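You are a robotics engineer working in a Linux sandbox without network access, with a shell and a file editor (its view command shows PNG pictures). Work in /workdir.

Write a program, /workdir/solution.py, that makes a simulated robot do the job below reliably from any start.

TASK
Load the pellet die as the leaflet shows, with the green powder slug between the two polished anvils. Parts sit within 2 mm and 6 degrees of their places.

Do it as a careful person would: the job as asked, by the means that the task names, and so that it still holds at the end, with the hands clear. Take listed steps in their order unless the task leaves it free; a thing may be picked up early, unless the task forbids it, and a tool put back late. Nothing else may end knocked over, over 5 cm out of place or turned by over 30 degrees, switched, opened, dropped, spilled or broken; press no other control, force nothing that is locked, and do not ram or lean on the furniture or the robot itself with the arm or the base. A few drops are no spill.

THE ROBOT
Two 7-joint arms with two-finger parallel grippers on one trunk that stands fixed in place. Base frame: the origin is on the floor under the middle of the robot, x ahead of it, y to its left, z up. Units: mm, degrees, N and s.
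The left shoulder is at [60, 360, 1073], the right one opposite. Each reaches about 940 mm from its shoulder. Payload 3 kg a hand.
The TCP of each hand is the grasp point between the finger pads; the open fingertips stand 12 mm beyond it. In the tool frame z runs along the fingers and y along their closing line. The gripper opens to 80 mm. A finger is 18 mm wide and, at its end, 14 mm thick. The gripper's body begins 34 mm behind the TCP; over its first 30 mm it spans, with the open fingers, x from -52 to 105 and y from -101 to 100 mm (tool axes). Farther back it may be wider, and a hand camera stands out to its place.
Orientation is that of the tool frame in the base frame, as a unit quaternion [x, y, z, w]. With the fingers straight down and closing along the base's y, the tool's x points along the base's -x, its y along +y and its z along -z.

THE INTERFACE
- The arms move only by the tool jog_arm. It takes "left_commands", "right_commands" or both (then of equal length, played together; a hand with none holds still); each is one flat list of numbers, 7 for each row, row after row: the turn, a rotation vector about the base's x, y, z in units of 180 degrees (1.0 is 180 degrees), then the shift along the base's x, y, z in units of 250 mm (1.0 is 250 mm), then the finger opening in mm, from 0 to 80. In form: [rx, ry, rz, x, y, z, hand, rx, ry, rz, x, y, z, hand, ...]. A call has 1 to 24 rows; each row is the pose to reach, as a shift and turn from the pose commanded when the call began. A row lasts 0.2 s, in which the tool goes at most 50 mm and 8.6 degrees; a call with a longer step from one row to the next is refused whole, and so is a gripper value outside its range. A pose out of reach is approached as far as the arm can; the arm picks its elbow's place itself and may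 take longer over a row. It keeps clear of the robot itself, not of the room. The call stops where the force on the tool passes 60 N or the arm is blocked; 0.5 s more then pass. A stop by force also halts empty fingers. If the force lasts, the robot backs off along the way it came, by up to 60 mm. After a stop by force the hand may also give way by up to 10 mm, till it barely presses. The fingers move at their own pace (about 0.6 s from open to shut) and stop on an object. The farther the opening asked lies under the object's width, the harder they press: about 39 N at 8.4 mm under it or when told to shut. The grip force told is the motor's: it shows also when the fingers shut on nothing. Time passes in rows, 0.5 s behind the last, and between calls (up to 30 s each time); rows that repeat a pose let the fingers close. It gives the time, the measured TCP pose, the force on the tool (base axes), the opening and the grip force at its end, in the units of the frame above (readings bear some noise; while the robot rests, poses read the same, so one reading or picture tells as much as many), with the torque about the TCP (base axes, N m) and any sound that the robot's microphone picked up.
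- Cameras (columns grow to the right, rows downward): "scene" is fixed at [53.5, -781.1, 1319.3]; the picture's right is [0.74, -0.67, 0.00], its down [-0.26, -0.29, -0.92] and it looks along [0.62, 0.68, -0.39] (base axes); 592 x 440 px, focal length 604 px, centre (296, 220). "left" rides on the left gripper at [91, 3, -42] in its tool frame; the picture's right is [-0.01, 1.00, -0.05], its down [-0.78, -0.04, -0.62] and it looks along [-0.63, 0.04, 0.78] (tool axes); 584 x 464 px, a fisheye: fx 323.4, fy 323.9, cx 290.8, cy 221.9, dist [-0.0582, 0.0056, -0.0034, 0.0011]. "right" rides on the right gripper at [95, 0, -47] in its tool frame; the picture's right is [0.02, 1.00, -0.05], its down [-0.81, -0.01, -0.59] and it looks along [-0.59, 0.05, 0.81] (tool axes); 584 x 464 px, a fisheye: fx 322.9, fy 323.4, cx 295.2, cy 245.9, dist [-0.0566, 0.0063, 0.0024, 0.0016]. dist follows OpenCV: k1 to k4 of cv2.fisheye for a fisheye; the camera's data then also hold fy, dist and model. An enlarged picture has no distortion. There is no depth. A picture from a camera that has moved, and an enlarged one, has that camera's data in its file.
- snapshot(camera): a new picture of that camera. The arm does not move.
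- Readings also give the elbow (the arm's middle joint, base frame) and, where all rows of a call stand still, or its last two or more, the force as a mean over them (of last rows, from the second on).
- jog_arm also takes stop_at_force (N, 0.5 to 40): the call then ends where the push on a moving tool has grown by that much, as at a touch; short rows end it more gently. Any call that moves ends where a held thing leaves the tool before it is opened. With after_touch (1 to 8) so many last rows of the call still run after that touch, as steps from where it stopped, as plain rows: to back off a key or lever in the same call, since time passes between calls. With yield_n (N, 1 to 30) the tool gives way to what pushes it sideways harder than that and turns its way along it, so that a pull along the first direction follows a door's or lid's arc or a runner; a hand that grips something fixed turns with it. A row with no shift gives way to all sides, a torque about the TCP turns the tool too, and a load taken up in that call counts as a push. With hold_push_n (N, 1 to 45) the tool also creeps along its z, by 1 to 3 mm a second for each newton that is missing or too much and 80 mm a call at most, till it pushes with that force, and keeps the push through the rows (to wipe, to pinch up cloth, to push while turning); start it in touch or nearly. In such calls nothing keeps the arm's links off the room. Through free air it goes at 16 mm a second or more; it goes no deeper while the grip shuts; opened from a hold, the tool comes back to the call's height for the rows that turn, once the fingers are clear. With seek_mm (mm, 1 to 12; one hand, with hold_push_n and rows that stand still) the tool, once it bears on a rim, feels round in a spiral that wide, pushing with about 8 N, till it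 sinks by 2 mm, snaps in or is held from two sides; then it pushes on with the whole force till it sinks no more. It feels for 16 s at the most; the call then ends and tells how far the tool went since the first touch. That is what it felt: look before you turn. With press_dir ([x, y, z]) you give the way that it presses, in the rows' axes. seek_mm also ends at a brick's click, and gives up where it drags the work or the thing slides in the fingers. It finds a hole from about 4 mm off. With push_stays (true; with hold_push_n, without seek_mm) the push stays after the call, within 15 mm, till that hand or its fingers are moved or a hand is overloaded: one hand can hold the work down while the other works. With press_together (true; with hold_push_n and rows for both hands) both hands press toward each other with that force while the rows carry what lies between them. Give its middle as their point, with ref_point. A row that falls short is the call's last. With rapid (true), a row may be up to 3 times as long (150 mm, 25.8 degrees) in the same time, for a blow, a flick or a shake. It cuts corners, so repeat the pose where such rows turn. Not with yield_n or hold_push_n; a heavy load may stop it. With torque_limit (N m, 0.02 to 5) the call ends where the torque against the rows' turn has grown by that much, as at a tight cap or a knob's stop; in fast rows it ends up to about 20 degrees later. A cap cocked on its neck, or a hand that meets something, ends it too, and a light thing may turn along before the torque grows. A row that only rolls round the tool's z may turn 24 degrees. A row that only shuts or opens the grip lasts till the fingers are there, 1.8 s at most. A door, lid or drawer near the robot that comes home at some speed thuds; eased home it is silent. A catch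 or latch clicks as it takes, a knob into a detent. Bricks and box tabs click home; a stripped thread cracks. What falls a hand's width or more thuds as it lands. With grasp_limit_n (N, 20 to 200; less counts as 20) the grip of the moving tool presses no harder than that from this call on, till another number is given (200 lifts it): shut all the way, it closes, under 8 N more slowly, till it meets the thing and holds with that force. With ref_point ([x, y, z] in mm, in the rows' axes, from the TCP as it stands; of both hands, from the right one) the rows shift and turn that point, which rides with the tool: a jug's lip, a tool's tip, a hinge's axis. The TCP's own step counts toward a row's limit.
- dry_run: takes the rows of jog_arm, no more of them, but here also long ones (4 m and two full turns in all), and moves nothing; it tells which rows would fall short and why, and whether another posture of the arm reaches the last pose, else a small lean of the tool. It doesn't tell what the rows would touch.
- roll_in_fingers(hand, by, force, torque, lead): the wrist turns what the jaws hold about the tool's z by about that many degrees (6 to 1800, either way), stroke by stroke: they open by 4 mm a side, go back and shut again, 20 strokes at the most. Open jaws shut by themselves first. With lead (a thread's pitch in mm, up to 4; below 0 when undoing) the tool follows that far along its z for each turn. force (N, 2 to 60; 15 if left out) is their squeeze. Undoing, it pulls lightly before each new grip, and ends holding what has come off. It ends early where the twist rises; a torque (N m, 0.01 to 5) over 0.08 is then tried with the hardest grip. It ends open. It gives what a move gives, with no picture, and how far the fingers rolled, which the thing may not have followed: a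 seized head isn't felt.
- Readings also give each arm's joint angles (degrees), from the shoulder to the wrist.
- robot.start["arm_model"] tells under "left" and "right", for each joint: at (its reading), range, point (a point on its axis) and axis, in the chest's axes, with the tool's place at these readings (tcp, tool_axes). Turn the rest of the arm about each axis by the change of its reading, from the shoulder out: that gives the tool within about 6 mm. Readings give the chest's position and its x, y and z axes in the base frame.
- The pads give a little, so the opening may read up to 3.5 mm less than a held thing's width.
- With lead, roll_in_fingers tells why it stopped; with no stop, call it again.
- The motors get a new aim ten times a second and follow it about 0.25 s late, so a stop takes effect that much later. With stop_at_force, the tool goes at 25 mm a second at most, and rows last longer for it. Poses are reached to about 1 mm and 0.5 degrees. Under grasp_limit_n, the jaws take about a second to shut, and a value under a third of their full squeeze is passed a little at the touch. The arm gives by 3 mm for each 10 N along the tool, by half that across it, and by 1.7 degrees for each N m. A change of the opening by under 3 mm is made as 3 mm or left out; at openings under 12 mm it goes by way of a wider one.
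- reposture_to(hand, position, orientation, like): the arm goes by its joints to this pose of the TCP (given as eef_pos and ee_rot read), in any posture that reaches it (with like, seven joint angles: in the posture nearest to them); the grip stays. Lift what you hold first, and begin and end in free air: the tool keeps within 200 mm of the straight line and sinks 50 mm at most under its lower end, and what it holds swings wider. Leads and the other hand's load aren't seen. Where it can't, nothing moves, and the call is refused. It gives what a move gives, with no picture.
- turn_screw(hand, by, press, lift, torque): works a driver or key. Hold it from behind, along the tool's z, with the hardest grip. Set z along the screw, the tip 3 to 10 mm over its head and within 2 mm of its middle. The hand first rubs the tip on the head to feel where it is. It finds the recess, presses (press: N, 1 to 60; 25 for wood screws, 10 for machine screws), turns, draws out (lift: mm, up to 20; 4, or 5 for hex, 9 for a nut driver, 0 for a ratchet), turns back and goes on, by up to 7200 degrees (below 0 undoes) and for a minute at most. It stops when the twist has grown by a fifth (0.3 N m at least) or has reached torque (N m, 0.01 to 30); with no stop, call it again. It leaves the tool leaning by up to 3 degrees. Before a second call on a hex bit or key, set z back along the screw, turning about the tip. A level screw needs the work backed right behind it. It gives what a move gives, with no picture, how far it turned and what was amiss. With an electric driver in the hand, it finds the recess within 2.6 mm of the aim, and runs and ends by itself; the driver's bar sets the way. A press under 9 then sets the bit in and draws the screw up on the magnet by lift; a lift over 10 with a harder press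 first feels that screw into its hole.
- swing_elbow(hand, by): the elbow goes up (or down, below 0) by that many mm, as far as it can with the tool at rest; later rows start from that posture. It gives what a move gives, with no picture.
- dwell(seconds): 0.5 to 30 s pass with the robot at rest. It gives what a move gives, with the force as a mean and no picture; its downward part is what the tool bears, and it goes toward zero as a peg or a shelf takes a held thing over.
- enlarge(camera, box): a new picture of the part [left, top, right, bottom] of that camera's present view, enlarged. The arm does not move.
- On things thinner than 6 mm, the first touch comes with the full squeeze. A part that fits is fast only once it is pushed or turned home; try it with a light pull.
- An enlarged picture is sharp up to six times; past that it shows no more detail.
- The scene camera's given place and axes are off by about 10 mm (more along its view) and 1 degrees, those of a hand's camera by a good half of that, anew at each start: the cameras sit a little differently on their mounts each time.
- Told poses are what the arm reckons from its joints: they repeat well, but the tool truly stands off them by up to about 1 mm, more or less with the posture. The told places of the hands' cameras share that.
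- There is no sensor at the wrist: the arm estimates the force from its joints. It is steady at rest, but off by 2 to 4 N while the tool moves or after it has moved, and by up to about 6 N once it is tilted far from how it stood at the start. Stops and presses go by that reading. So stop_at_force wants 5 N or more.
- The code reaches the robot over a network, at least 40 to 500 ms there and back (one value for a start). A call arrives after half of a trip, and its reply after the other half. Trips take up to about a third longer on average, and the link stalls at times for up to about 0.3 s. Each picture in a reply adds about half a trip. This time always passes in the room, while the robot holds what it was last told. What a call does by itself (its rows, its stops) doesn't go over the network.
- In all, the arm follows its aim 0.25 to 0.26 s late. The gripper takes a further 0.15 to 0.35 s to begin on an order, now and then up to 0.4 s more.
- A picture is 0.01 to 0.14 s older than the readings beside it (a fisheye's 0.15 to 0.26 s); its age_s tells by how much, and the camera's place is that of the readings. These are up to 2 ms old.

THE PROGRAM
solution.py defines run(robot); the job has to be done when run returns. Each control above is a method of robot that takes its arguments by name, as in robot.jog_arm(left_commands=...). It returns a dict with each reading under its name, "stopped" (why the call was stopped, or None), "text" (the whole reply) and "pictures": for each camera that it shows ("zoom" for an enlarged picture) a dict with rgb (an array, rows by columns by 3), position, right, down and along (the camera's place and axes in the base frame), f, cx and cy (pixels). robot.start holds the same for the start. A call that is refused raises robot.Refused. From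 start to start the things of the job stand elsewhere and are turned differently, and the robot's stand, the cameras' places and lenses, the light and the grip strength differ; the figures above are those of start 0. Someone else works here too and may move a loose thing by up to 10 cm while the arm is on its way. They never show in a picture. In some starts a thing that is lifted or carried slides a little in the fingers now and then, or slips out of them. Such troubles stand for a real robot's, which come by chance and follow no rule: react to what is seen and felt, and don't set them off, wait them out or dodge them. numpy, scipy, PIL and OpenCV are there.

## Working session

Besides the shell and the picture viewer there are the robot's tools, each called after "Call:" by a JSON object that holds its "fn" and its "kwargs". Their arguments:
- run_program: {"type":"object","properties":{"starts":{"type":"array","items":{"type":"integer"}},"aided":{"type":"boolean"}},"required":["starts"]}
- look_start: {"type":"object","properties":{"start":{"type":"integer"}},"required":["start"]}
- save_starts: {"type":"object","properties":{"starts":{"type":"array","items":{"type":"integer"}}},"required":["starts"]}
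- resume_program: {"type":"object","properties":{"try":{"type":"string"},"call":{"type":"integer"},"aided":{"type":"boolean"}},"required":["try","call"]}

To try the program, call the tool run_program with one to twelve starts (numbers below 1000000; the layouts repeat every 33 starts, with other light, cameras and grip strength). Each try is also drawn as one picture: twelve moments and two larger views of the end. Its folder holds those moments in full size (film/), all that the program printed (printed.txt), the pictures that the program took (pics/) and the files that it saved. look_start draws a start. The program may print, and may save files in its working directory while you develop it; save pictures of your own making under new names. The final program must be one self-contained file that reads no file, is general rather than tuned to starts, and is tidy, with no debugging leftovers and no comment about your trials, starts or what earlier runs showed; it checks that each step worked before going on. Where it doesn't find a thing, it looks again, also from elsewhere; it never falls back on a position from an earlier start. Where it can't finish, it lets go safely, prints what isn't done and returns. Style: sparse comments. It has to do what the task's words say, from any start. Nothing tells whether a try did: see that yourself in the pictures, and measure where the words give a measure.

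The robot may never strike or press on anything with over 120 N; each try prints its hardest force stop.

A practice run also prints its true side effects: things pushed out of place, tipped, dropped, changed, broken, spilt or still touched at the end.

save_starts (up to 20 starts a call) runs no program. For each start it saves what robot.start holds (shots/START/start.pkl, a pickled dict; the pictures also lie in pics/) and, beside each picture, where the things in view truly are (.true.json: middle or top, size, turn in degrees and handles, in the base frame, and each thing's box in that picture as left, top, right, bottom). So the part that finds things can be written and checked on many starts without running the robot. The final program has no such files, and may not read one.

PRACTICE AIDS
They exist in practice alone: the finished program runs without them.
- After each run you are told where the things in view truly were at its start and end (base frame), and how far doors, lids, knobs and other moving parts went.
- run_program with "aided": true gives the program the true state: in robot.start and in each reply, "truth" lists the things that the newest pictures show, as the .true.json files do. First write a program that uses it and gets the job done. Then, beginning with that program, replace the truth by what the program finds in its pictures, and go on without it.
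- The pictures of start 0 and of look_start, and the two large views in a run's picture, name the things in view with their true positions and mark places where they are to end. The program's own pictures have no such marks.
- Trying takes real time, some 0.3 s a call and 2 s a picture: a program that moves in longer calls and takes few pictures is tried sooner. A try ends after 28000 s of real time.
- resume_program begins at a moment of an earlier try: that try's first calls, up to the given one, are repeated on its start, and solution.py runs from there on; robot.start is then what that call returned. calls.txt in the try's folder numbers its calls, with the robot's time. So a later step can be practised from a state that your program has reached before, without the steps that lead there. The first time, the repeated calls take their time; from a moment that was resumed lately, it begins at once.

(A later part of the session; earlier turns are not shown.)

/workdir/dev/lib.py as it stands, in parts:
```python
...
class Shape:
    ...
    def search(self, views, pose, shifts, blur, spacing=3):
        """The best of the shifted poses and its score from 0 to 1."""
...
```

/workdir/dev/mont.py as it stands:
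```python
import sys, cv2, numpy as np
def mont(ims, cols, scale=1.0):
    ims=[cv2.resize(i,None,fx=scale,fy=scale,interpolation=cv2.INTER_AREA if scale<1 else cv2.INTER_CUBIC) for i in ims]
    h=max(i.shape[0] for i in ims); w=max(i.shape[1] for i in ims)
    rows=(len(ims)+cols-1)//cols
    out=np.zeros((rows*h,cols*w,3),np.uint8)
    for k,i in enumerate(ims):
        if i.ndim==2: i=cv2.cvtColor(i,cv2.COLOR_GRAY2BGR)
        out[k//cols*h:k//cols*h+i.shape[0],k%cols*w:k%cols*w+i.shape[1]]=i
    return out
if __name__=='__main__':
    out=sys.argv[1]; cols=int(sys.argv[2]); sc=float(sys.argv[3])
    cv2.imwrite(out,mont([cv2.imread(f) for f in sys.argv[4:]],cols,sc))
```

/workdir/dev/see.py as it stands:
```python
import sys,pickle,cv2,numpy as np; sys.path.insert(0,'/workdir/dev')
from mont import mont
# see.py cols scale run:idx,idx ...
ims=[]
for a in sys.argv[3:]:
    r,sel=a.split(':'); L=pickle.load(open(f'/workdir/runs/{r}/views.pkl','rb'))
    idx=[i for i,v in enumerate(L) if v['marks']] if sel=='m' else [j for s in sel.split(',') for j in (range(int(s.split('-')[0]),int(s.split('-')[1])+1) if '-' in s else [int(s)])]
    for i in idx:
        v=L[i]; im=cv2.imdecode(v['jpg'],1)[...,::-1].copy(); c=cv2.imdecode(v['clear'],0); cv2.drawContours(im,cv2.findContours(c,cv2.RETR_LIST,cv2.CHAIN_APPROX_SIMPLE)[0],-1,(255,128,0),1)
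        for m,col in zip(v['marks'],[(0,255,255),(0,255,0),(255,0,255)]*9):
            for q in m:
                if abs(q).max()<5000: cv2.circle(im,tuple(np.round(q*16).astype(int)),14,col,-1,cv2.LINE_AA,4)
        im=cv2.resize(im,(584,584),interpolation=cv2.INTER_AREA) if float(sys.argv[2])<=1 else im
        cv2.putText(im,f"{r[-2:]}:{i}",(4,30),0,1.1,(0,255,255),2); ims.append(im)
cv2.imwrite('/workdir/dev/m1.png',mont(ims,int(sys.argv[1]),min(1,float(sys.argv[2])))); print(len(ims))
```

Call:
{"fn": "run_program", "kwargs": {"starts": [5,6,7,12,13,14,21,22], "aided": true}}

```text
start 5: the program ran to its end; ended at 361 s after 250 calls; force stops 0; side effects: none; picture: runs/026_start5/film.png
truly, at the start (base frame, mm): die foot middle [741.0, -18.0, 873.0], turned 108.0 degrees; large seal ring middle [412.0, -106.0, 878.0], turned 95.0 degrees; polished anvil middle [527.0, 19.0, 875.0], turned -66.0 degrees; die barrel middle [378.0, -48.0, 891.0], turned -157.0 degrees; green powder slug middle [595.0, -28.0, 873.0], turned -123.0 degrees; polished anvil middle [535.0, -64.0, 875.0], turned 19.0 degrees; long plunger middle [604.0, 40.0, 892.0], turned 18.0 degrees; small seal ring middle [484.0, -74.0, 878.0], turned 94.0 degrees; hot plate stirrer heat dial middle [633.0, 194.0, 917.0], turned to 163.2 degrees (shut 0.0, open 240.0); balance tare button middle [503.0, 185.0, 905.0], slid to -0.0 (shut 0.0, open 3.0); hot plate stirrer power switch middle [685.0, 209.0, 909.0], turned to -7.0 degrees (shut -7.0, open 7.0); balance pan middle [397.0, 290.0, 938.0], slid to -0.0 (shut -1.0, open 6.0); balance power switch middle [379.0, 139.0, 905.0], turned to -7.0 degrees (shut -7.0, open 7.0); hot plate stirrer speed dial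 middle [738.0, 223.0, 917.0], turned to 34.4 degrees (shut 0.0, open 240.0); hot plate stirrer middle [655.0, 321.0, 1047.0], turned 15.0 degrees; balance middle [410.0, 253.0, 892.0], turned 19.0 degrees
truly, at the end (base frame, mm): die foot middle [741.0, -18.0, 873.0], turned 108.0 degrees; large seal ring middle [750.0, -15.0, 880.0], turned -94.0 degrees; polished anvil middle [750.0, -15.0, 919.0], turned 170.0 degrees; die barrel middle [750.0, -15.0, 906.0], turned 118.0 degrees; green powder slug middle [750.0, -15.0, 905.0], turned -168.0 degrees; polished anvil middle [750.0, -15.0, 891.0], turned 15.0 degrees; long plunger middle [750.0, -15.0, 951.0], turned 17.0 degrees; small seal ring middle [750.0, -15.0, 932.0], turned 83.0 degrees; balance pan middle [397.0, 290.0, 938.0], slid to -0.0 (shut -1.0, open 6.0); balance middle [410.0, 253.0, 892.0], turned 19.0 degrees; balance tare button middle [503.0, 185.0, 905.0], slid to -0.0 (shut 0.0, open 3.0); balance power switch middle [379.0, 139.0, 905.0], turned to -7.0 degrees (shut -7.0, open 7.0); hot plate stirrer middle [655.0, 321.0, 1047.0], turned 15.0 degrees; hot plate stirrer heat dial middle [633.0, 194.0, 917.0], turned to 163.2 degrees (shut 0.0, open 240.0)
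truly, parts that move: hot plate stirrer heat dial turns from 0 (shut) to 240 (open) degrees: 163.2 at the start, 163.2 to 163.2 on the way, 163.2 at the end; balance tare button slides from 0 (shut) to 3 (open) mm: -0 at the start, -0 to -0 on the way, -0 at the end; hot plate stirrer power switch turns from -7 (shut) to 7 (open) degrees: -7 at the start, -7 to -7 on the way, -7 at the end; balance pan slides from -1 (shut) to 6 (open) mm: -0 at the start, -0 to -0 on the way, -0 at the end; balance power switch turns from -7 (shut) to 7 (open) degrees: -7 at the start, -7 to -7 on the way, -7 at the end; hot plate stirrer speed dial turns from 0 (shut) to 240 (open) degrees: 34.4 at the start, 34.4 to 34.4 on the way, 34.4 at the end; main bench first top drawer slides from 0 (shut) to 370 (open) mm: 61.5 at the start, 61.5 to 61.5 on the way, 61.5 at the end
Trying again: the large ring slipped out of the fingers.
The die is loaded.

start 6: the program ran to its end; ended at 844 s after 613 calls; force stops 0; side effects: none; picture: runs/026_start6/film.png
truly, at the start (base frame, mm): die foot middle [759.0, -92.0, 876.0], turned 175.0 degrees; large seal ring middle [722.0, 232.0, 879.0], turned 155.0 degrees; polished anvil middle [709.0, 66.0, 877.0], turned 81.0 degrees; die barrel middle [801.0, 196.0, 895.0], turned 91.0 degrees; green powder slug middle [684.0, 27.0, 875.0], turned 64.0 degrees; polished anvil middle [777.0, 97.0, 877.0], turned 56.0 degrees; long plunger middle [784.0, 31.0, 896.0], turned -155.0 degrees; small seal ring middle [715.0, 155.0, 879.0], turned -28.0 degrees; die leaflet middle [756.0, -387.0, 992.0], turned -98.0 degrees; die parts board middle [754.0, 123.0, 870.0], turned -96.0 degrees; chalk suspension tube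 middle [929.0, -255.0, 911.0], turned -96.0 degrees; chalk suspension tube middle [921.0, -330.0, 911.0], turned -96.0 degrees
truly, at the end (base frame, mm): die foot middle [759.0, -92.0, 876.0], turned 175.0 degrees; large seal ring middle [704.0, 260.0, 879.0], turned -150.0 degrees; polished anvil middle [700.0, 78.0, 877.0], turned 81.0 degrees; die barrel middle [794.0, 209.0, 895.0], turned 91.0 degrees; green powder slug middle [676.0, 40.0, 875.0], turned 64.0 degrees; polished anvil middle [768.0, 109.0, 877.0], turned 56.0 degrees; long plunger middle [777.0, 42.0, 896.0], turned -155.0 degrees; small seal ring middle [704.0, 174.0, 879.0], turned -28.0 degrees
truly, parts that move: hot plate stirrer heat dial turns from 0 (shut) to 240 (open) degrees: 134.8 at the start, 134.8 to 134.8 on the way, 134.8 at the end; balance tare button slides from 0 (shut) to 3 (open) mm: -0 at the start, -0 to -0 on the way, -0 at the end; hot plate stirrer power switch turns from -7 (shut) to 7 (open) degrees: -7 at the start, -7 to -7 on the way, -7 at the end; hot plate stirrer speed dial turns from 0 (shut) to 240 (open) degrees: 122.9 at the start, 122.9 to 122.9 on the way, 122.9 at the end; balance power switch turns from -7 (shut) to 7 (open) degrees: -7 at the start, -7 to -7 on the way, -7 at the end; main bench first top drawer slides from 0 (shut) to 370 (open) mm: 0 at the start, 0 to 0 on the way, 0 at the end
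Trying again: the large ring slipped out of the fingers.
Trying again: the large ring slipped out of the fingers.
Trying again: the large ring is not in its seat.
Trying again: the large ring is not in its seat.
Trying again: the large ring slipped out of the fingers.
Trying again: the large ring has been moved.
Trying again: the large ring slipped out of the fingers.
Trying again: the large ring has been moved.
Not done: large ring, anvil, barrel, slug, anvil, plunger, small ring

start 7: the program ran to its end; ended at 513 s after 385 calls; force stops 0; side effects: none; picture: runs/026_start7/film.png
truly, at the start (base frame, mm): die foot middle [740.0, -5.0, 874.0], turned 79.0 degrees; large seal ring middle [757.0, 339.0, 881.0], turned 168.0 degrees; polished anvil middle [723.0, 167.0, 878.0], turned -103.0 degrees; die barrel middle [829.0, 342.0, 893.0], turned -18.0 degrees; green powder slug middle [720.0, 93.0, 876.0], turned 24.0 degrees; polished anvil middle [809.0, 149.0, 878.0], turned -62.0 degrees; long plunger middle [807.0, 108.0, 894.0], turned 166.0 degrees; small seal ring middle [743.0, 255.0, 881.0], turned 171.0 degrees; die parts board middle [778.0, 217.0, 871.0], turned -99.0 degrees; balance power switch middle [947.0, 358.0, 910.0], turned to -7.0 degrees (shut -7.0, open 7.0); balance tare button middle [964.0, 216.0, 911.0], slid to -0.0 (shut 0.0, open 3.0); die leaflet middle [820.0, -295.0, 992.0], turned -86.0 degrees; hot plate stirrer heat dial middle [973.0, 75.0, 912.0], turned to 63.9 degrees (shut 0.0, open 240.0); glass rod middle [918.0, 51.0, 863.0], turned -84.0 degrees
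truly, at the end (base frame, mm): die foot middle [740.0, -6.0, 874.0], turned 79.0 degrees; large seal ring middle [748.0, -7.0, 880.0], turned 133.0 degrees; die barrel middle [749.0, -8.0, 905.0], turned -21.0 degrees; long plunger middle [748.0, -7.0, 949.0], turned 164.0 degrees; small seal ring middle [748.0, -7.0, 931.0], turned 158.0 degrees
truly, parts that move: balance power switch turns from -7 (shut) to 7 (open) degrees: -7 at the start, -7 to -7 on the way, -7 at the end; balance tare button slides from 0 (shut) to 3 (open) mm: -0 at the start, -0 to -0 on the way, -0 at the end; hot plate stirrer heat dial turns from 0 (shut) to 240 (open) degrees: 63.9 at the start, 63.9 to 63.9 on the way, 63.9 at the end; hot plate stirrer power switch turns from -7 (shut) to 7 (open) degrees: -7 at the start, -7 to -7 on the way, -7 at the end; balance pan slides from -1 (shut) to 6 (open) mm: 0 at the start, 0 to 0 on the way, 0 at the end; hot plate stirrer speed dial turns from 0 (shut) to 240 (open) degrees: 93.3 at the start, 93.3 to 93.3 on the way, 93.3 at the end; main bench first top drawer slides from 0 (shut) to 370 (open) mm: 0 at the start, 0 to 0 on the way, 0 at the end
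Trying again: the anvil slipped out of the fingers.
Trying again: the anvil is out of reach.
Trying again: the anvil is out of reach.
Trying again: the anvil is not where it was seen.
Trying again: the anvil slipped out of the fingers.
The die is loaded.

start 12: the program ran to its end; ended at 674 s after 395 calls; force stops 0; side effects: none; picture: runs/026_start12/film.png
truly, at the start (base frame, mm): die foot middle [739.0, -79.0, 864.0], turned -25.0 degrees; large seal ring middle [661.0, 260.0, 869.0], turned 172.0 degrees; polished anvil middle [729.0, 126.0, 866.0], turned 92.0 degrees; die barrel middle [744.0, 262.0, 882.0], turned -13.0 degrees; green powder slug middle [672.0, 119.0, 865.0], turned -49.0 degrees; polished anvil middle [677.0, 9.0, 866.0], turned -115.0 degrees; long plunger middle [776.0, 27.0, 883.0], turned 151.0 degrees; small seal ring middle [672.0, 178.0, 869.0], turned -169.0 degrees; die leaflet middle [756.0, -361.0, 982.0], turned -88.0 degrees; die parts board middle [712.0, 152.0, 860.0], turned -83.0 degrees; balance power switch middle [898.0, 289.0, 900.0], turned to -7.0 degrees (shut -7.0, open 7.0); chalk suspension tube middle [924.0, -274.0, 900.0], turned -85.0 degrees; chalk suspension tube middle [918.0, -201.0, 900.0], turned -85.0 degrees; settled oxide tube middle [931.0, -348.0, 900.0], turned -85.0 degrees; wax tube middle [935.0, -384.0, 900.0], turned -85.0 degrees; balance tare button middle [913.0, 148.0, 901.0], slid to -0.0 (shut 0.0, open 3.0)
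truly, at the end (base frame, mm): die foot middle [739.0, -78.0, 864.0], turned -25.0 degrees; large seal ring middle [735.0, -87.0, 871.0], turned 138.0 degrees; die barrel middle [735.0, -86.0, 897.0], turned -47.0 degrees; long plunger middle [735.0, -87.0, 941.0], turned 134.0 degrees; small seal ring middle [735.0, -87.0, 922.0], turned -168.0 degrees
truly, parts that move: balance power switch turns from -7 (shut) to 7 (open) degrees: -7 at the start, -7 to -7 on the way, -7 at the end; balance tare button slides from 0 (shut) to 3 (open) mm: -0 at the start, -0 to -0 on the way, -0 at the end; hot plate stirrer heat dial turns from 0 (shut) to 240 (open) degrees: 180.1 at the start, 180.1 to 180.1 on the way, 180.1 at the end; hot plate stirrer power switch turns from -7 (shut) to 7 (open) degrees: -7 at the start, -7 to -7 on the way, -7 at the end; hot plate stirrer speed dial turns from 0 (shut) to 240 (open) degrees: 70.2 at the start, 70.2 to 70.2 on the way, 70.2 at the end; balance pan slides from -1 (shut) to 6 (open) mm: 0 at the start, 0 to 0 on the way, 0 at the end; main bench first top drawer slides from 0 (shut) to 370 (open) mm: 0 at the start, 0 to 0 on the way, 0 at the end
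Trying again: the large ring slipped out of the fingers.
Trying again: the large ring is not where it was seen.
Trying again: the large ring has been moved.
Trying again: the large ring has been moved.
The die is loaded.

start 13: the program ran to its end; ended at 364 s after 236 calls; force stops 0; side effects: none; picture: runs/026_start13/film.png
truly, at the start (base frame, mm): die foot middle [826.0, -149.0, 865.0], turned 118.0 degrees; large seal ring middle [711.0, 148.0, 869.0], turned -157.0 degrees; polished anvil middle [739.0, 32.0, 867.0], turned -38.0 degrees; die barrel middle [785.0, 173.0, 883.0], turned 17.0 degrees; green powder slug middle [789.0, 16.0, 865.0], turned 81.0 degrees; polished anvil middle [742.0, -92.0, 867.0], turned 13.0 degrees; long plunger middle [801.0, -65.0, 884.0], turned -168.0 degrees; small seal ring middle [724.0, 71.0, 869.0], turned 3.0 degrees; die leaflet middle [826.0, -424.0, 982.0], turned -85.0 degrees; die parts board middle [767.0, 49.0, 860.0], turned -80.0 degrees
truly, at the end (base frame, mm): die foot middle [826.0, -149.0, 865.0], turned 118.0 degrees; large seal ring middle [712.0, 148.0, 869.0], turned -153.0 degrees; polished anvil middle [739.0, 32.0, 867.0], turned -38.0 degrees; die barrel middle [785.0, 173.0, 883.0], turned 17.0 degrees; green powder slug middle [789.0, 16.0, 865.0], turned 81.0 degrees; polished anvil middle [742.0, -92.0, 867.0], turned 13.0 degrees; long plunger middle [801.0, -65.0, 884.0], turned -168.0 degrees; small seal ring middle [724.0, 71.0, 869.0], turned 3.0 degrees
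truly, parts that move: balance tare button slides from 0 (shut) to 3 (open) mm: -0 at the start, -0 to -0 on the way, -0 at the end; hot plate stirrer heat dial turns from 0 (shut) to 240 (open) degrees: 112.9 at the start, 112.9 to 112.9 on the way, 112.9 at the end; hot plate stirrer power switch turns from -7 (shut) to 7 (open) degrees: -7 at the start, -7 to -7 on the way, -7 at the end; balance power switch turns from -7 (shut) to 7 (open) degrees: -7 at the start, -7 to -7 on the way, -7 at the end; hot plate stirrer speed dial turns from 0 (shut) to 240 (open) degrees: 170.7 at the start, 170.7 to 170.7 on the way, 170.7 at the end; main bench first top drawer slides from 0 (shut) to 370 (open) mm: 0 at the start, 0 to 0 on the way, 0 at the end
Trying again: the large ring is out of reach.
Trying again: the large ring is out of reach.
Trying again: the large ring is out of reach.
Trying again: there is no free way for the hand.
Trying again: the large ring is out of reach.
Trying again: the large ring is out of reach.
Trying again: the large ring is out of reach.
Trying again: the large ring is out of reach.
Not done: large ring, anvil, barrel, slug, anvil, plunger, small ring

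start 14: the program ran to its end; ended at 590 s after 326 calls; force stops 0; side effects: none; picture: runs/026_start14/film.png
truly, at the start (base frame, mm): die foot middle [765.0, -174.0, 859.0], turned -51.0 degrees; large seal ring middle [738.0, 175.0, 863.0], turned -18.0 degrees; polished anvil middle [737.0, 57.0, 861.0], turned 28.0 degrees; die barrel middle [807.0, 150.0, 878.0], turned -12.0 degrees; green powder slug middle [796.0, 43.0, 859.0], turned 13.0 degrees; polished anvil middle [721.0, -13.0, 861.0], turned -32.0 degrees; long plunger middle [779.0, -18.0, 879.0], turned 136.0 degrees; small seal ring middle [731.0, 101.0, 863.0], turned 169.0 degrees; die leaflet middle [783.0, -463.0, 975.0], turned -82.0 degrees; die parts board middle [768.0, 71.0, 854.0], turned -96.0 degrees
truly, at the end (base frame, mm): die foot middle [765.0, -174.0, 859.0], turned -51.0 degrees; large seal ring middle [739.0, 174.0, 863.0], turned -12.0 degrees; polished anvil middle [737.0, 56.0, 861.0], turned 28.0 degrees; die barrel middle [807.0, 150.0, 878.0], turned -12.0 degrees; green powder slug middle [796.0, 43.0, 859.0], turned 13.0 degrees; polished anvil middle [721.0, -13.0, 861.0], turned -31.0 degrees; long plunger middle [779.0, -18.0, 879.0], turned 136.0 degrees; small seal ring middle [732.0, 100.0, 863.0], turned 169.0 degrees
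truly, parts that move: hot plate stirrer heat dial turns from 0 (shut) to 240 (open) degrees: 182.7 at the start, 182.7 to 182.7 on the way, 182.7 at the end; balance tare button slides from 0 (shut) to 3 (open) mm: -0 at the start, -0 to -0 on the way, -0 at the end; balance power switch turns from -7 (shut) to 7 (open) degrees: -7 at the start, -7 to -7 on the way, -7 at the end; hot plate stirrer power switch turns from -7 (shut) to 7 (open) degrees: -7 at the start, -7 to -7 on the way, -7 at the end; hot plate stirrer speed dial turns from 0 (shut) to 240 (open) degrees: 103.1 at the start, 103.1 to 103.1 on the way, 103.1 at the end; main bench first top drawer slides from 0 (shut) to 370 (open) mm: 28.7 at the start, 28.7 to 28.7 on the way, 28.7 at the end; balance pan slides from -1 (shut) to 6 (open) mm: 0 at the start, 0 to 0 on the way, 0 at the end
Trying again: the large ring slipped out of the fingers.
Trying again: the large ring slipped out of the fingers.
Trying again: the large ring slipped out of the fingers.
Trying again: the large ring slipped out of the fingers.
Trying again: the large ring slipped out of the fingers.
Trying again: the large ring slipped out of the fingers.
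Trying again: the large ring slipped out of the fingers.
Trying again: the large ring slipped out of the fingers.
Not done: large ring, anvil, barrel, slug, anvil, plunger, small ring

start 21: the program ran to its end; ended at 300 s after 182 calls; force stops 0; side effects: none; picture: runs/026_start21/film.png
truly, at the start (base frame, mm): die foot middle [666.0, -117.0, 869.0], turned -45.0 degrees; large seal ring middle [632.0, 222.0, 872.0], turned 8.0 degrees; polished anvil middle [707.0, 88.0, 871.0], turned -43.0 degrees; die barrel middle [719.0, 200.0, 888.0], turned 18.0 degrees; green powder slug middle [644.0, 81.0, 868.0], turned -41.0 degrees; polished anvil middle [618.0, 12.0, 871.0], turned -91.0 degrees; long plunger middle [713.0, 29.0, 889.0], turned -8.0 degrees; small seal ring middle [634.0, 143.0, 873.0], turned 18.0 degrees; die leaflet middle [705.0, -422.0, 985.0], turned -90.0 degrees; die parts board middle [669.0, 114.0, 863.0], turned -90.0 degrees; balance power switch middle [865.0, 254.0, 903.0], turned to -7.0 degrees (shut -7.0, open 7.0); balance tare button middle [852.0, 111.0, 904.0], slid to -0.0 (shut 0.0, open 3.0); chalk suspension tube middle [879.0, -254.0, 906.0], turned -90.0 degrees; chalk suspension tube middle [880.0, -332.0, 906.0], turned -90.0 degrees; glass rod middle [810.0, -64.0, 856.0], turned -90.0 degrees; yellow tube rack middle [880.0, -351.0, 876.0], turned -90.0 degrees
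truly, at the end (base frame, mm): die foot middle [666.0, -117.0, 869.0], turned -45.0 degrees; large seal ring middle [633.0, 224.0, 872.0], turned 18.0 degrees; polished anvil middle [707.0, 88.0, 871.0], turned -43.0 degrees; die barrel middle [719.0, 200.0, 888.0], turned 18.0 degrees; green powder slug middle [644.0, 81.0, 868.0], turned -41.0 degrees; polished anvil middle [618.0, 12.0, 871.0], turned -91.0 degrees; long plunger middle [713.0, 29.0, 889.0], turned -8.0 degrees; small seal ring middle [634.0, 142.0, 873.0], turned 18.0 degrees; die leaflet middle [705.0, -422.0, 985.0], turned -90.0 degrees
truly, parts that move: balance power switch turns from -7 (shut) to 7 (open) degrees: -7 at the start, -7 to -7 on the way, -7 at the end; balance tare button slides from 0 (shut) to 3 (open) mm: -0 at the start, -0 to -0 on the way, -0 at the end; hot plate stirrer heat dial turns from 0 (shut) to 240 (open) degrees: 46.8 at the start, 46.8 to 46.8 on the way, 46.8 at the end; balance pan slides from -1 (shut) to 6 (open) mm: 0 at the start, 0 to 0 on the way, 0 at the end; hot plate stirrer power switch turns from -7 (shut) to 7 (open) degrees: -7 at the start, -7 to -7 on the way, -7 at the end; hot plate stirrer speed dial turns from 0 (shut) to 240 (open) degrees: 28 at the start, 28 to 28 on the way, 28 at the end; main bench first top drawer slides from 0 (shut) to 370 (open) mm: 0 at the start, 0 to 0 on the way, 0 at the end
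Trying again: the large ring slipped out of the fingers.
Trying again: the large ring slipped out of the fingers.
Trying again: the large ring has been moved.
Trying again: the large ring is not where it was seen.
Trying again: the large ring has been moved.
Trying again: the large ring has been moved.
Trying again: the large ring slipped out of the fingers.
Trying again: the large ring has been moved.
Not done: large ring, anvil, barrel, slug, anvil, plunger, small ring

start 22: the program ran to its end; ended at 475 s after 288 calls; force stops 0; side effects: none; picture: runs/026_start22/film.png
truly, at the start (base frame, mm): die foot middle [763.0, -169.0, 859.0], turned 71.0 degrees; large seal ring middle [749.0, 159.0, 865.0], turned 179.0 degrees; polished anvil middle [736.0, 23.0, 862.0], turned -170.0 degrees; die barrel middle [826.0, 171.0, 878.0], turned -35.0 degrees; green powder slug middle [741.0, -82.0, 860.0], turned -122.0 degrees; polished anvil middle [816.0, -19.0, 862.0], turned -60.0 degrees; long plunger middle [813.0, -68.0, 879.0], turned 119.0 degrees; small seal ring middle [748.0, 77.0, 865.0], turned -162.0 degrees; die leaflet middle [780.0, -465.0, 976.0], turned -88.0 degrees
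truly, at the end (base frame, mm): die foot middle [763.0, -169.0, 859.0], turned 71.0 degrees; large seal ring middle [771.0, -171.0, 866.0], turned 131.0 degrees; polished anvil middle [771.0, -171.0, 878.0], turned -168.0 degrees; die barrel middle [771.0, -171.0, 893.0], turned -38.0 degrees; green powder slug middle [772.0, -171.0, 892.0], turned -138.0 degrees; polished anvil middle [771.0, -171.0, 906.0], turned -55.0 degrees; long plunger middle [771.0, -172.0, 939.0], turned 73.0 degrees; small seal ring middle [772.0, -172.0, 920.0], turned 140.0 degrees
truly, parts that move: balance tare button slides from 0 (shut) to 3 (open) mm: -0 at the start, -0 to -0 on the way, -0 at the end; balance power switch turns from -7 (shut) to 7 (open) degrees: -7 at the start, -7 to -7 on the way, -7 at the end; hot plate stirrer heat dial turns from 0 (shut) to 240 (open) degrees: 12.9 at the start, 12.9 to 12.9 on the way, 12.9 at the end; hot plate stirrer power switch turns from -7 (shut) to 7 (open) degrees: -7 at the start, -7 to -7 on the way, -7 at the end; balance pan slides from -1 (shut) to 6 (open) mm: 0 at the start, 0 to 0 on the way, 0 at the end; hot plate stirrer speed dial turns from 0 (shut) to 240 (open) degrees: 225 at the start, 225 to 225 on the way, 225 at the end; main bench first top drawer slides from 0 (shut) to 370 (open) mm: 0 at the start, 0 to 0 on the way, 0 at the end
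The die is loaded.
```

```bash
cd /workdir && python3 dev/sum.py 26; grep -h -E " leaflet | foot \[" runs/026*/out.txt | grep -v find | cut -c1-130
```

```text
== 026_start12 673 #76 cpu 26.42 | The die is loaded.
    la/l-8/2...:.^..^.....^P..:.^...^.^ {#24 load 0.39 -4.0 -2.9 6.6} [#25 SETBA the large ring slipped out of the fingers] la/l-8/2 {#28 inspect 0.39 1.7 -1.9 -8.1} [#28 SETBA the large ring is not where it was seen] la/l-8/3 {#31 inspect 0.40 6.9 -3.5 -7.1} [#31 SETBA the large ring has been moved] la/l-8/2 {#34 inspect 0.44 9.2 -3.6 -6.7} [#34 SETBA the large ring has been moved] la/l-8/3 {#37 inspect 0.47 5.5 -1.9 -6.3}...^ {#38 load 0.41 2.5 -2.3 -3.1} {#39 load 0.52 0.3 -2.5 -3.5} an/l-8/1 ba/l-8/1 sl/l-8/1 an/l-8/1 pl/l-8/1 sm/l-8/2........^
== 026_start13 364 #28 cpu 26.69 | Not done: large ring, anvil, barrel, slug, anvil, plunger, small ring
    la/l0/inf [#11 SETBA the large ring is out of reach] la/l0/inf [#13 SETBA the large ring is out of reach] la/l0/inf [#15 SETBA the large ring is out of reach] la/r25/16...:.........:.....:..:.:.......:.........:..^ {#19 load 0.48 2.1 -3.2 7.1} [#19 gap -2.0] [#19 SETBA there is no free way for the hand] la/l0/inf [#22 SETBA the large ring is out of reach] la/l0/inf [#24 SETBA the large ring is out of reach] la/l0/inf [#26 SETBA the large ring is out of reach] la/l0/inf [#28 SETBA the large ring is out of reach]
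== 026_start14 590 #49 cpu 39.59 | Not done: large ring, anvil, barrel, slug, anvil, plunger, small ring
    la/l32/16.^ {#13 load 0.57 0.7 -0.3 4.6} [#14 SETBA the large ring slipped out of the fingers] la/l32/16.^ {#18 load 0.49 0.6 0.6 4.9} [#19 SETBA the large ring slipped out of the fingers] la/l32/16.^ {#23 load 0.58 0.9 0.2 5.3} [#24 SETBA the large ring slipped out of the fingers] la/l32/16.....:...:...:..:..:..:....^ {#28 load 0.53 0.8 -0.8 7.4} [#29 SETBA the large ring slipped out of the fingers] la/l32/16...:..:...:...^ {#33 load 0.50 1.1 0.8 6.8} [#34 SETBA the large ring slipped out of the fingers] la/l32/17...^ {#38 load 0.49 0.6 0.8 6.2} [#39 SETBA the large ring slipped out of the fingers] la/l32/16.^ {#43 load 0.51 0.8 0.3 5.2} [#44 SETBA the large ring slipped out of the fingers] la/l32/16.^ {#48 load 0.50 1.4 1.7 7.1} [#49 SETBA the large ring slipped out of the fingers]
== 026_start21 299 #43 cpu 23.46 | Not done: large ring, anvil, barrel, slug, anvil, plunger, small ring
    la/l0/0 {#12 inspect 0.59 1.6 -3.1 -1.0}..^.....^ {#15 load 0.39 -4.2 4.5 6.9} [#16 SETBA the large ring slipped out of the fingers] la/l0/0 {#19 inspect 0.55 -2.8 2.8 0.5}.^ {#20 load 0.38 -4.4 5.9 7.7} [#21 SETBA the large ring slipped out of the fingers] la/l0/1 {#24 inspect 0.44 3.4 -3.4 -7.5} [#24 SETBA the large ring has been moved] la/l-8/2 {#27 inspect 0.38 8.2 -3.4 -8.0} [#27 SETBA the large ring is not where it was seen] la/l-8/2 {#30 inspect 0.40 7.7 -5.1 -8.4} [#30 SETBA the large ring has been moved] la/l0/1 {#33 inspect 0.40 0.1 -1.0 -6.9} [#33 SETBA the large ring has been moved] la/l-8/2 {#36 inspect 0.40 2.9 -3.5 -7.1}..^ {#37 load 0.62 -2.1 1.1 0.8} {#38 inspect 0.45 10.1 -8.4 -7.7}..^ {#39 load 0.38 9.5 -11.2 -1.0} [#39 gap 0.6] [#40 SETBA the large ring slipped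 out of the fingers] la/l0/0 {#43 inspect 0.53 -2.9 2.0 -0.3} [#43 SETBA the large ring has been moved]
== 026_start22 475 #63 cpu 20.41 | The die is loaded.
    {#9 foot  0.4 0.2 2.1} la/l-8/17>..:.^ la/r-8/5.^ an/r0/0 ba/l-8/6> ba/r0/1 sl/r0/0 an/r18/4 pl/r-8/1 sm/r-8/2.^
== 026_start5 361 #57 cpu 25.73 | The die is loaded.
    la/l-15/12....^ [#14 SETBA the large ring slipped out of the fingers] la/l-15/12....^ an/r32/8 ba/r-8/1 sl/r-8/2 an/r0/1 pl/r0/0 sm/r0/0..^
== 026_start6 844 #82 cpu 33.70 | Not done: large ring, anvil, barrel, slug, anvil, plunger, small ring
    la/l-8/3.....:......^...:.^ {#15 load 0.38 -1.5 -3.9 7.1} [#16 SETBA the large ring slipped out of the fingers] la/l-8/3....^:..:.^....:..:....:..:....^ [#25 SETBA the large ring slipped out of the fingers] la/l-15/5....:.:.^ {#30 load 0.56 34.2 -310.8 44.6} {#31 seated 0.27 38.7 -315.8 4.3} {#32 seated 0.18 37.9 -313.6 4.5} {#33 seated 0.18 36.4 -312.9 4.4} [#33 SETBA the large ring is not in its seat] la/l-15/5.:..:...^ {#37 load 0.47 -1.4 -2.7 7.6} {#38 load 0.40 32.8 -310.7 44.8} {#39 seated 0.28 39.9 -315.5 4.2} {#40 seated 0.19 38.6 -312.5 4.5} {#41 seated 0.15 38.2 -313.0 4.5} [#41 SETBA the large ring is not in its seat] la/l-15/5.^ {#46 inspect 0.59 0.6 -2.4 -0.8}.^.^P........^ {#52 load 0.40 2.2 -1.6 8.5} [#53 SETBA the large ring slipped out of the fingers] la/l-15/6 {#56 inspect 0.51 -3.6 4.2 1.2} [#56 SETBA the large ring has been moved] la/l-8/6 {#59 inspect 0.56 -2.8 -2.3
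== 026_start7 513 #79 cpu 26.91 | The die is loaded.
    la/l0/0....^.......^.:....^P.:..^.^...^ an/l0/0 {#31 load 0 6.7 -45.5 41.3} [#31 SETBA the anvil slipped out of the fingers] an/l0/0 ba/l-8/1 sl/l0/0 an/l0/inf [#52 SETBA the anvil is out of reach] an/l0/inf [#54 SETBA the anvil is out of reach] an/l-8/9 {#57 inspect 0.24 21.8 -52.1 -1.0} [#57 SETBA the anvil is not where it was seen] an/l-8/1 {#61 load 0.43 0.8 -0.9 13.6} [#61 SETBA the anvil slipped out of the fingers] an/l-8/1 pl/l-8/1 sm/l0/1..^
36 #5 leaflet 0.545 [753.9 -360.6 851.0] -87.50 [[756.0 -361.0 982.0] -88.00 [420.0 193.0] 0]
46 #9 foot [734.6 -85.8 848.8 -0.0 0.0] 0.893 0.963 ERR[-0.9 0.7 -0.3] level 856 0.963
46 #9 leaflet 0.737 [756.6 -361.3 848.8] -87.00 [[756.0 -361.0 982.0] -88.00 [420.0 193.0] 0]
30 #5 leaflet 0.539 [821.5 -425.0 853.0] -85.00 None
38 #9 foot [834.0 -146.8 848.4 -0.0 -0.0] 0.859 0.984 ERR[0.5 -1.8 -1.4] level 858 0.975
38 #9 leaflet 0.705 [826.7 -427.1 848.4] -84.50 None
31 #5 leaflet 0.530 [783.5 -461.7 845.0] -81.50 None
39 #9 foot [756.4 -179.9 842.9 -0.0 0.0] 0.861 1.061 ERR[-1.5 -0.2 0.4] level 850 1.062
39 #9 leaflet 0.711 [782.0 -463.4 842.9] -82.00 None
37 #5 leaflet 0.475 [701.5 -422.0 855.0] -90.00 [[705.0 -422.0 985.0] -90.00 [420.0 193.0] 0]
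46 #9 foot [659.7 -123.8 851.5 -0.0 0.0] 0.897 1.070 ERR[0.2 -0.3 -1.0] level 860 1.062
46 #9 leaflet 0.696 [703.2 -423.8 851.5] -90.00 [[705.0 -422.0 985.0] -90.00 [420.0 193.0] 0]
32 #5 leaflet 0.471 [781.6 -464.7 847.0] -86.50 None
41 #9 foot [771.6 -171.6 845.4 -0.0 -0.0] 0.893 1.011 ERR[0.4 0.2 2.1] level 852 1.012
41 #9 leaflet 0.689 [778.6 -467.3 845.4] -88.00 None
28 #5 leaflet 0.358 [1024.2 32.5 861.0] 8.00 None
28 #5 leaflet 0.330 [1026.1 289.8 861.0] 5.00 None
35 #9 foot [748.9 -14.4 856.0 0.0 0.0] 0.852 0.989 ERR[-0.2 0.9 -1.7] level 866 0.988
35 #9 leaflet 0.522 [1028.1 34.9 856.0] 8.50 None
35 #9 leaflet 0.457 [867.5 334.2 856.0] 15.50 None
27 #5 leaflet 0.511 [753.5 -384.9 863.0] -97.50 None
33 #9 foot [758.7 -82.1 859.4 -0.0 0.0] 0.872 1.079 ERR[-1.2 0.7 0.1] level 868 1.087
33 #9 leaflet 0.753 [754.6 -387.3 859.4] -97.50 None
29 #5 leaflet 0.493 [816.5 -295.4 865.0] -86.00 None
36 #9 foot [747.2 -7.8 860.6 -0.0 -0.0] 0.871 0.945 ERR[-0.7 -1.3 1.2] level 870 0.950
36 #9 leaflet 0.728 [818.6 -298.5 860.6] -86.00 None
```

```bash
cd /workdir && python3 dev/see.py 6 0.5 026_start12:24,28,37,38,39 026_start21:12,15,19,24,37,43 026_start6:15,29,30,56 026_start14:12,13 026_start13:19
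```

```text
18
```

View /workdir/dev/m1.png

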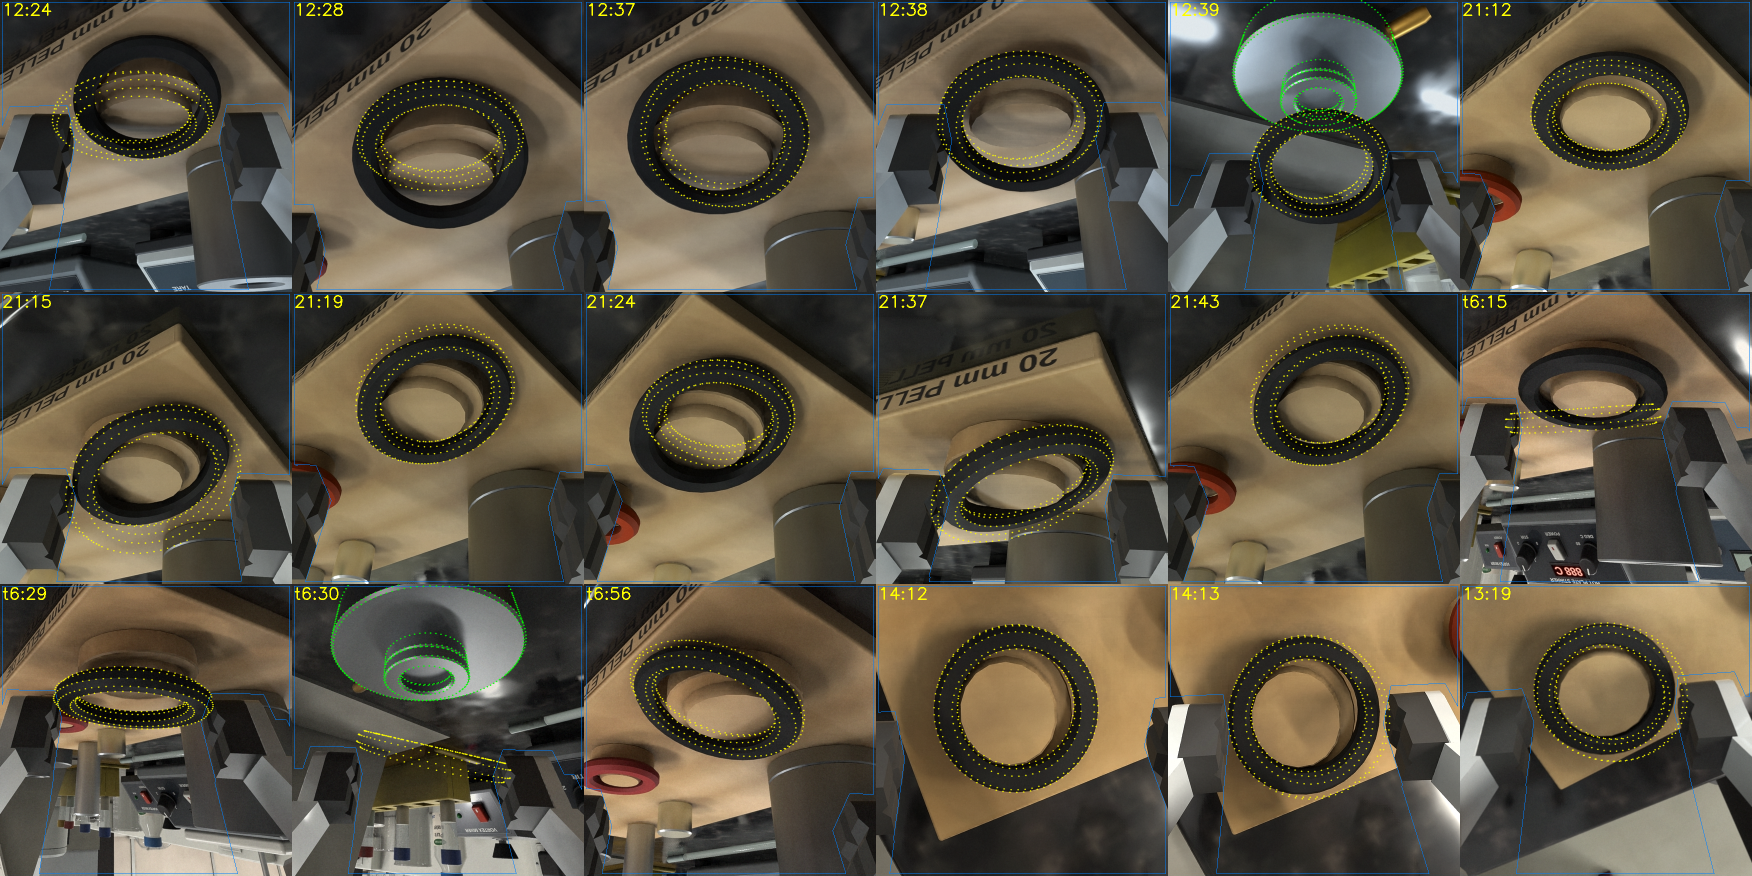

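```bash
cd /workdir && cat > dev/lifts.py <<'E'
import sys,glob,re,pickle,numpy as np
for d in sorted(glob.glob('/workdir/runs/*_start*')):
    n=int(d.split('/')[-1][:3])
    if not int(sys.argv[1])<=n<=int(sys.argv[2] if len(sys.argv)>2 else 999): continue
    L=open(d+'/out.txt').read().splitlines(); V=pickle.load(open(d+'/views.pkl','rb')); o=''; last=None
    for i,l in enumerate(L):
        w=l.split()
        if len(w)>3 and w[2]=='PLAN': name=w[3]; lean=re.search(r'lean (\S+)',l)[1]
        if ' in air' in l:
            t=[x for x in L[:i] if ' touch ' in x][-1].split(); v=V[int(w[1][1:])+1]
            T=[x for x in v['truth'] if x['name']==name+' seal ring']
            rel=v['pose'][2]-T[0]['centre'][2] if T else 99
            if (name,lean)!=last: o+='\n   %s lean %s k%.3f:'%(name,lean,v['k']); last=(name,lean)
            o+=' %s(%.1f,%.1f>%.1f)'%('OK' if rel<14 else 'x',float(t[-2])-float(t[-3]),float(t[-1]),float(w[-1]))+('t%d'%T[0]['tilt'] if T and T[0]['tilt'] else '')
    print(d.split('/')[-1],o)
E
python3 dev/lifts.py 23; head -c 1500 dev/exp12.py
```

```text
023_start9 
   large lean 0 k1.035: x(0.4,0.7>0.1) OK(0.2,0.9>0.2)
024_start1 
024_start9 
   large lean 0 k1.035: OK(0.2,0.7>1.1)
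   small lean 0 k1.035: OK(0.2,0.8>1.2)
025_start0 
   large lean 0 k0.951: x(0.4,1.9>0.2) x(0.4,0.8>0.0) x(0.4,1.1>0.0) x(0.4,1.0>35.9)t2 x(-0.5,0.5>0.1)t4 OK(0.4,1.7>0.3)t4
   small lean 0 k0.951: x(0.3,1.1>1.4) OK(0.3,0.6>1.0)t1
025_start1 
   large lean -8 k1.062: x(-0.1,1.7>0.0) x(0.5,0.4>0.1) OK(-0.1,1.1>1.2)
   small lean 0 k1.062: OK(0.2,0.8>0.5)
025_start2 
   large lean -15 k0.968: OK(0.1,0.6>0.2)
   small lean 0 k0.968: OK(-0.1,0.4>1.0)
025_start5 
026_start12 
   large lean -8 k0.963: x(0.0,1.3>0.0)t1 x(-0.1,0.7>0.0) x(-0.1,1.5>0.1)t1 x(-0.3,0.7>0.1)t18 x(-0.4,0.4>0.2)t22 x(-0.1,1.4>0.1)t21 OK(0.2,0.5>0.8)t21
   small lean -8 k0.963: OK(0.1,1.7>0.4)t3
026_start13 
   large lean 25 k0.984: x(-0.2,0.5>0.1)
026_start14 
   large lean 32 k1.061: x(0.5,1.6>0.1)t4 x(0.2,0.6>0.1) x(0.2,1.4>0.0) x(-0.5,0.7>0.0) x(-0.2,0.8>0.0) x(-0.2,1.3>0.1) x(-0.2,0.8>0.0) x(-0.5,0.7>0.0)
026_start21 
   large lean 0 k1.070: x(0.4,0.6>0.0)t7 x(0.4,0.5>0.1)t17 x(0.1,1.0>0.0)t17
   large lean -8 k1.070: OK(0.3,1.0>0.0)t16 OK(0.3,0.4>0.0)t17
026_start22 
   large lean -8 k1.011: OK(-0.2,0.6>0.2) OK(-0.4,0.8>1.1)
   small lean -8 k1.011: OK(0.2,1.0>1.1)
026_start5 
   large lean -15 k0.989: OK(0.1,0.6>0.1) OK(0.1,0.4>0.7)
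   small lean 0 k0.989: OK(-0.1,1.6>1.3)
026_start6 
   large lean -8 k1.079: x(-0.2,1.3>0.0)t3 x(0.0,1.4>0.1)t3 x(0.5,0.4>0.0)t3 x(0.0,1.6>0.0)t3 OK(0.0,0.9>1.0)
   large lean -15 k1.079: OK(0.0,1.8>0.1)t3 x(0.5,0.9>0.1)t4 x(0.4,1.6>0.0)t2 x(0.4,0.9>0.1)t17 x(0.2,0.5>0.0)t17 x(0.4,0.5>0.2)t17
   large lean -8 k1.079: x(0.1,0.8>0.1)t17 x(0.1,1.1>0.0)t17 x(0.3,1.5>0.1)t17 x(0.5,1.0>0.0)t17 x(0.5,1.3>0.0)t17 x(0.5,1.3>0.0)t17 x(0.0,1.4>0.0)t18 x(0.0,1.4>0.1)t18 x(0.0,0.6>0.0)t18
026_start7 
   large lean 0 k0.945: x(0.1,1.1>0.1) x(0.4,0.5>0.1) x(0.1,0.7>0.0)t1 x(-0.2,1.4>0.0)t2 x(0.1,1.8>0.1)t4 OK(0.1,1.0>0.8)t3
   small lean 0 k0.945: OK(-0.1,0.5>1.1)
np.set_printoptions(precision=1,suppress=True,linewidth=170)
def run(robot):
    b=B(robot)
    try: go(b,robot)
    finally: b.save()
def go(b,robot):
    h='left'; a=Arm(b,h); f=open('out.txt','w')
    def say(*x): print(*x,file=f,flush=True)
    k=1.039; F=np.array([627.,-169.,851.9]); H=F[2]+150
    def tr(n):
        t=b.truth(NM[n]); return np.array(t[0]['centre']),t[0]['tilt'],t[0]['yaw']
    n='small'; r=17*k; b.snap(h); t=tr(n); c0=t[0]; g=round(2*r*.966); rng=np.random.default_rng(SEED)
    for i in range(20):
        c=np.r_[t[0][:2],c0[2]-2.5*k]; dy=rng.uniform(-6,6); R=orient(150+(t[2]+15-150+15)%30-15+dy); tip=-1.5
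        a.go(c+UP*22,R,g=round(2*r+8)); a.go(c+UP*(12+tip),R,hold=1); a.go(g=g,hold=3); w=a.wf()[:2]; say(dy,g,w)
        if .25<w[1]<1.6:
            a.go(a.p+UP*7,step=1); b.snap(h); t=tr(n); say(t,a.wf())
            if t[0][2]-c0[2]>4: break
        a.go(g=round(2*r+8),hold=3)
    off=t[0]-b.p(h)
    a.go(np.r_[a.p[:2],H],step=30); a.go(F+UP*(119*k+9)-off,step=40); b.zoom(h,a.p-UP*15,35,n); t=tr(n); off=t[0]-b.p(h); P=tr('plunger'); say('over',t,off,P,a.wf())
    F[:2]=P[0][:2]; out=[]
    for z in np.arange(119*k+5,119*k-14,-1.):
        a.go(F+UP*z-off,hold=2); b.snap(h); t=tr(n); out.append((z,*(t[0]-F),t[1],*b.last['left_mean force'],*a.wf()[:2]))
    say(np.array(out).T); b.zoom(h,a.p-UP*15,35,n); out=[]
    for z in np.arange(119*k-16,78*k,-4.):
        a.go(F+UP*z-off,step=1,hold=2); b.snap(h); t=tr(n); out.append((z,*(t[0]-F),t[1],*b.last[
```

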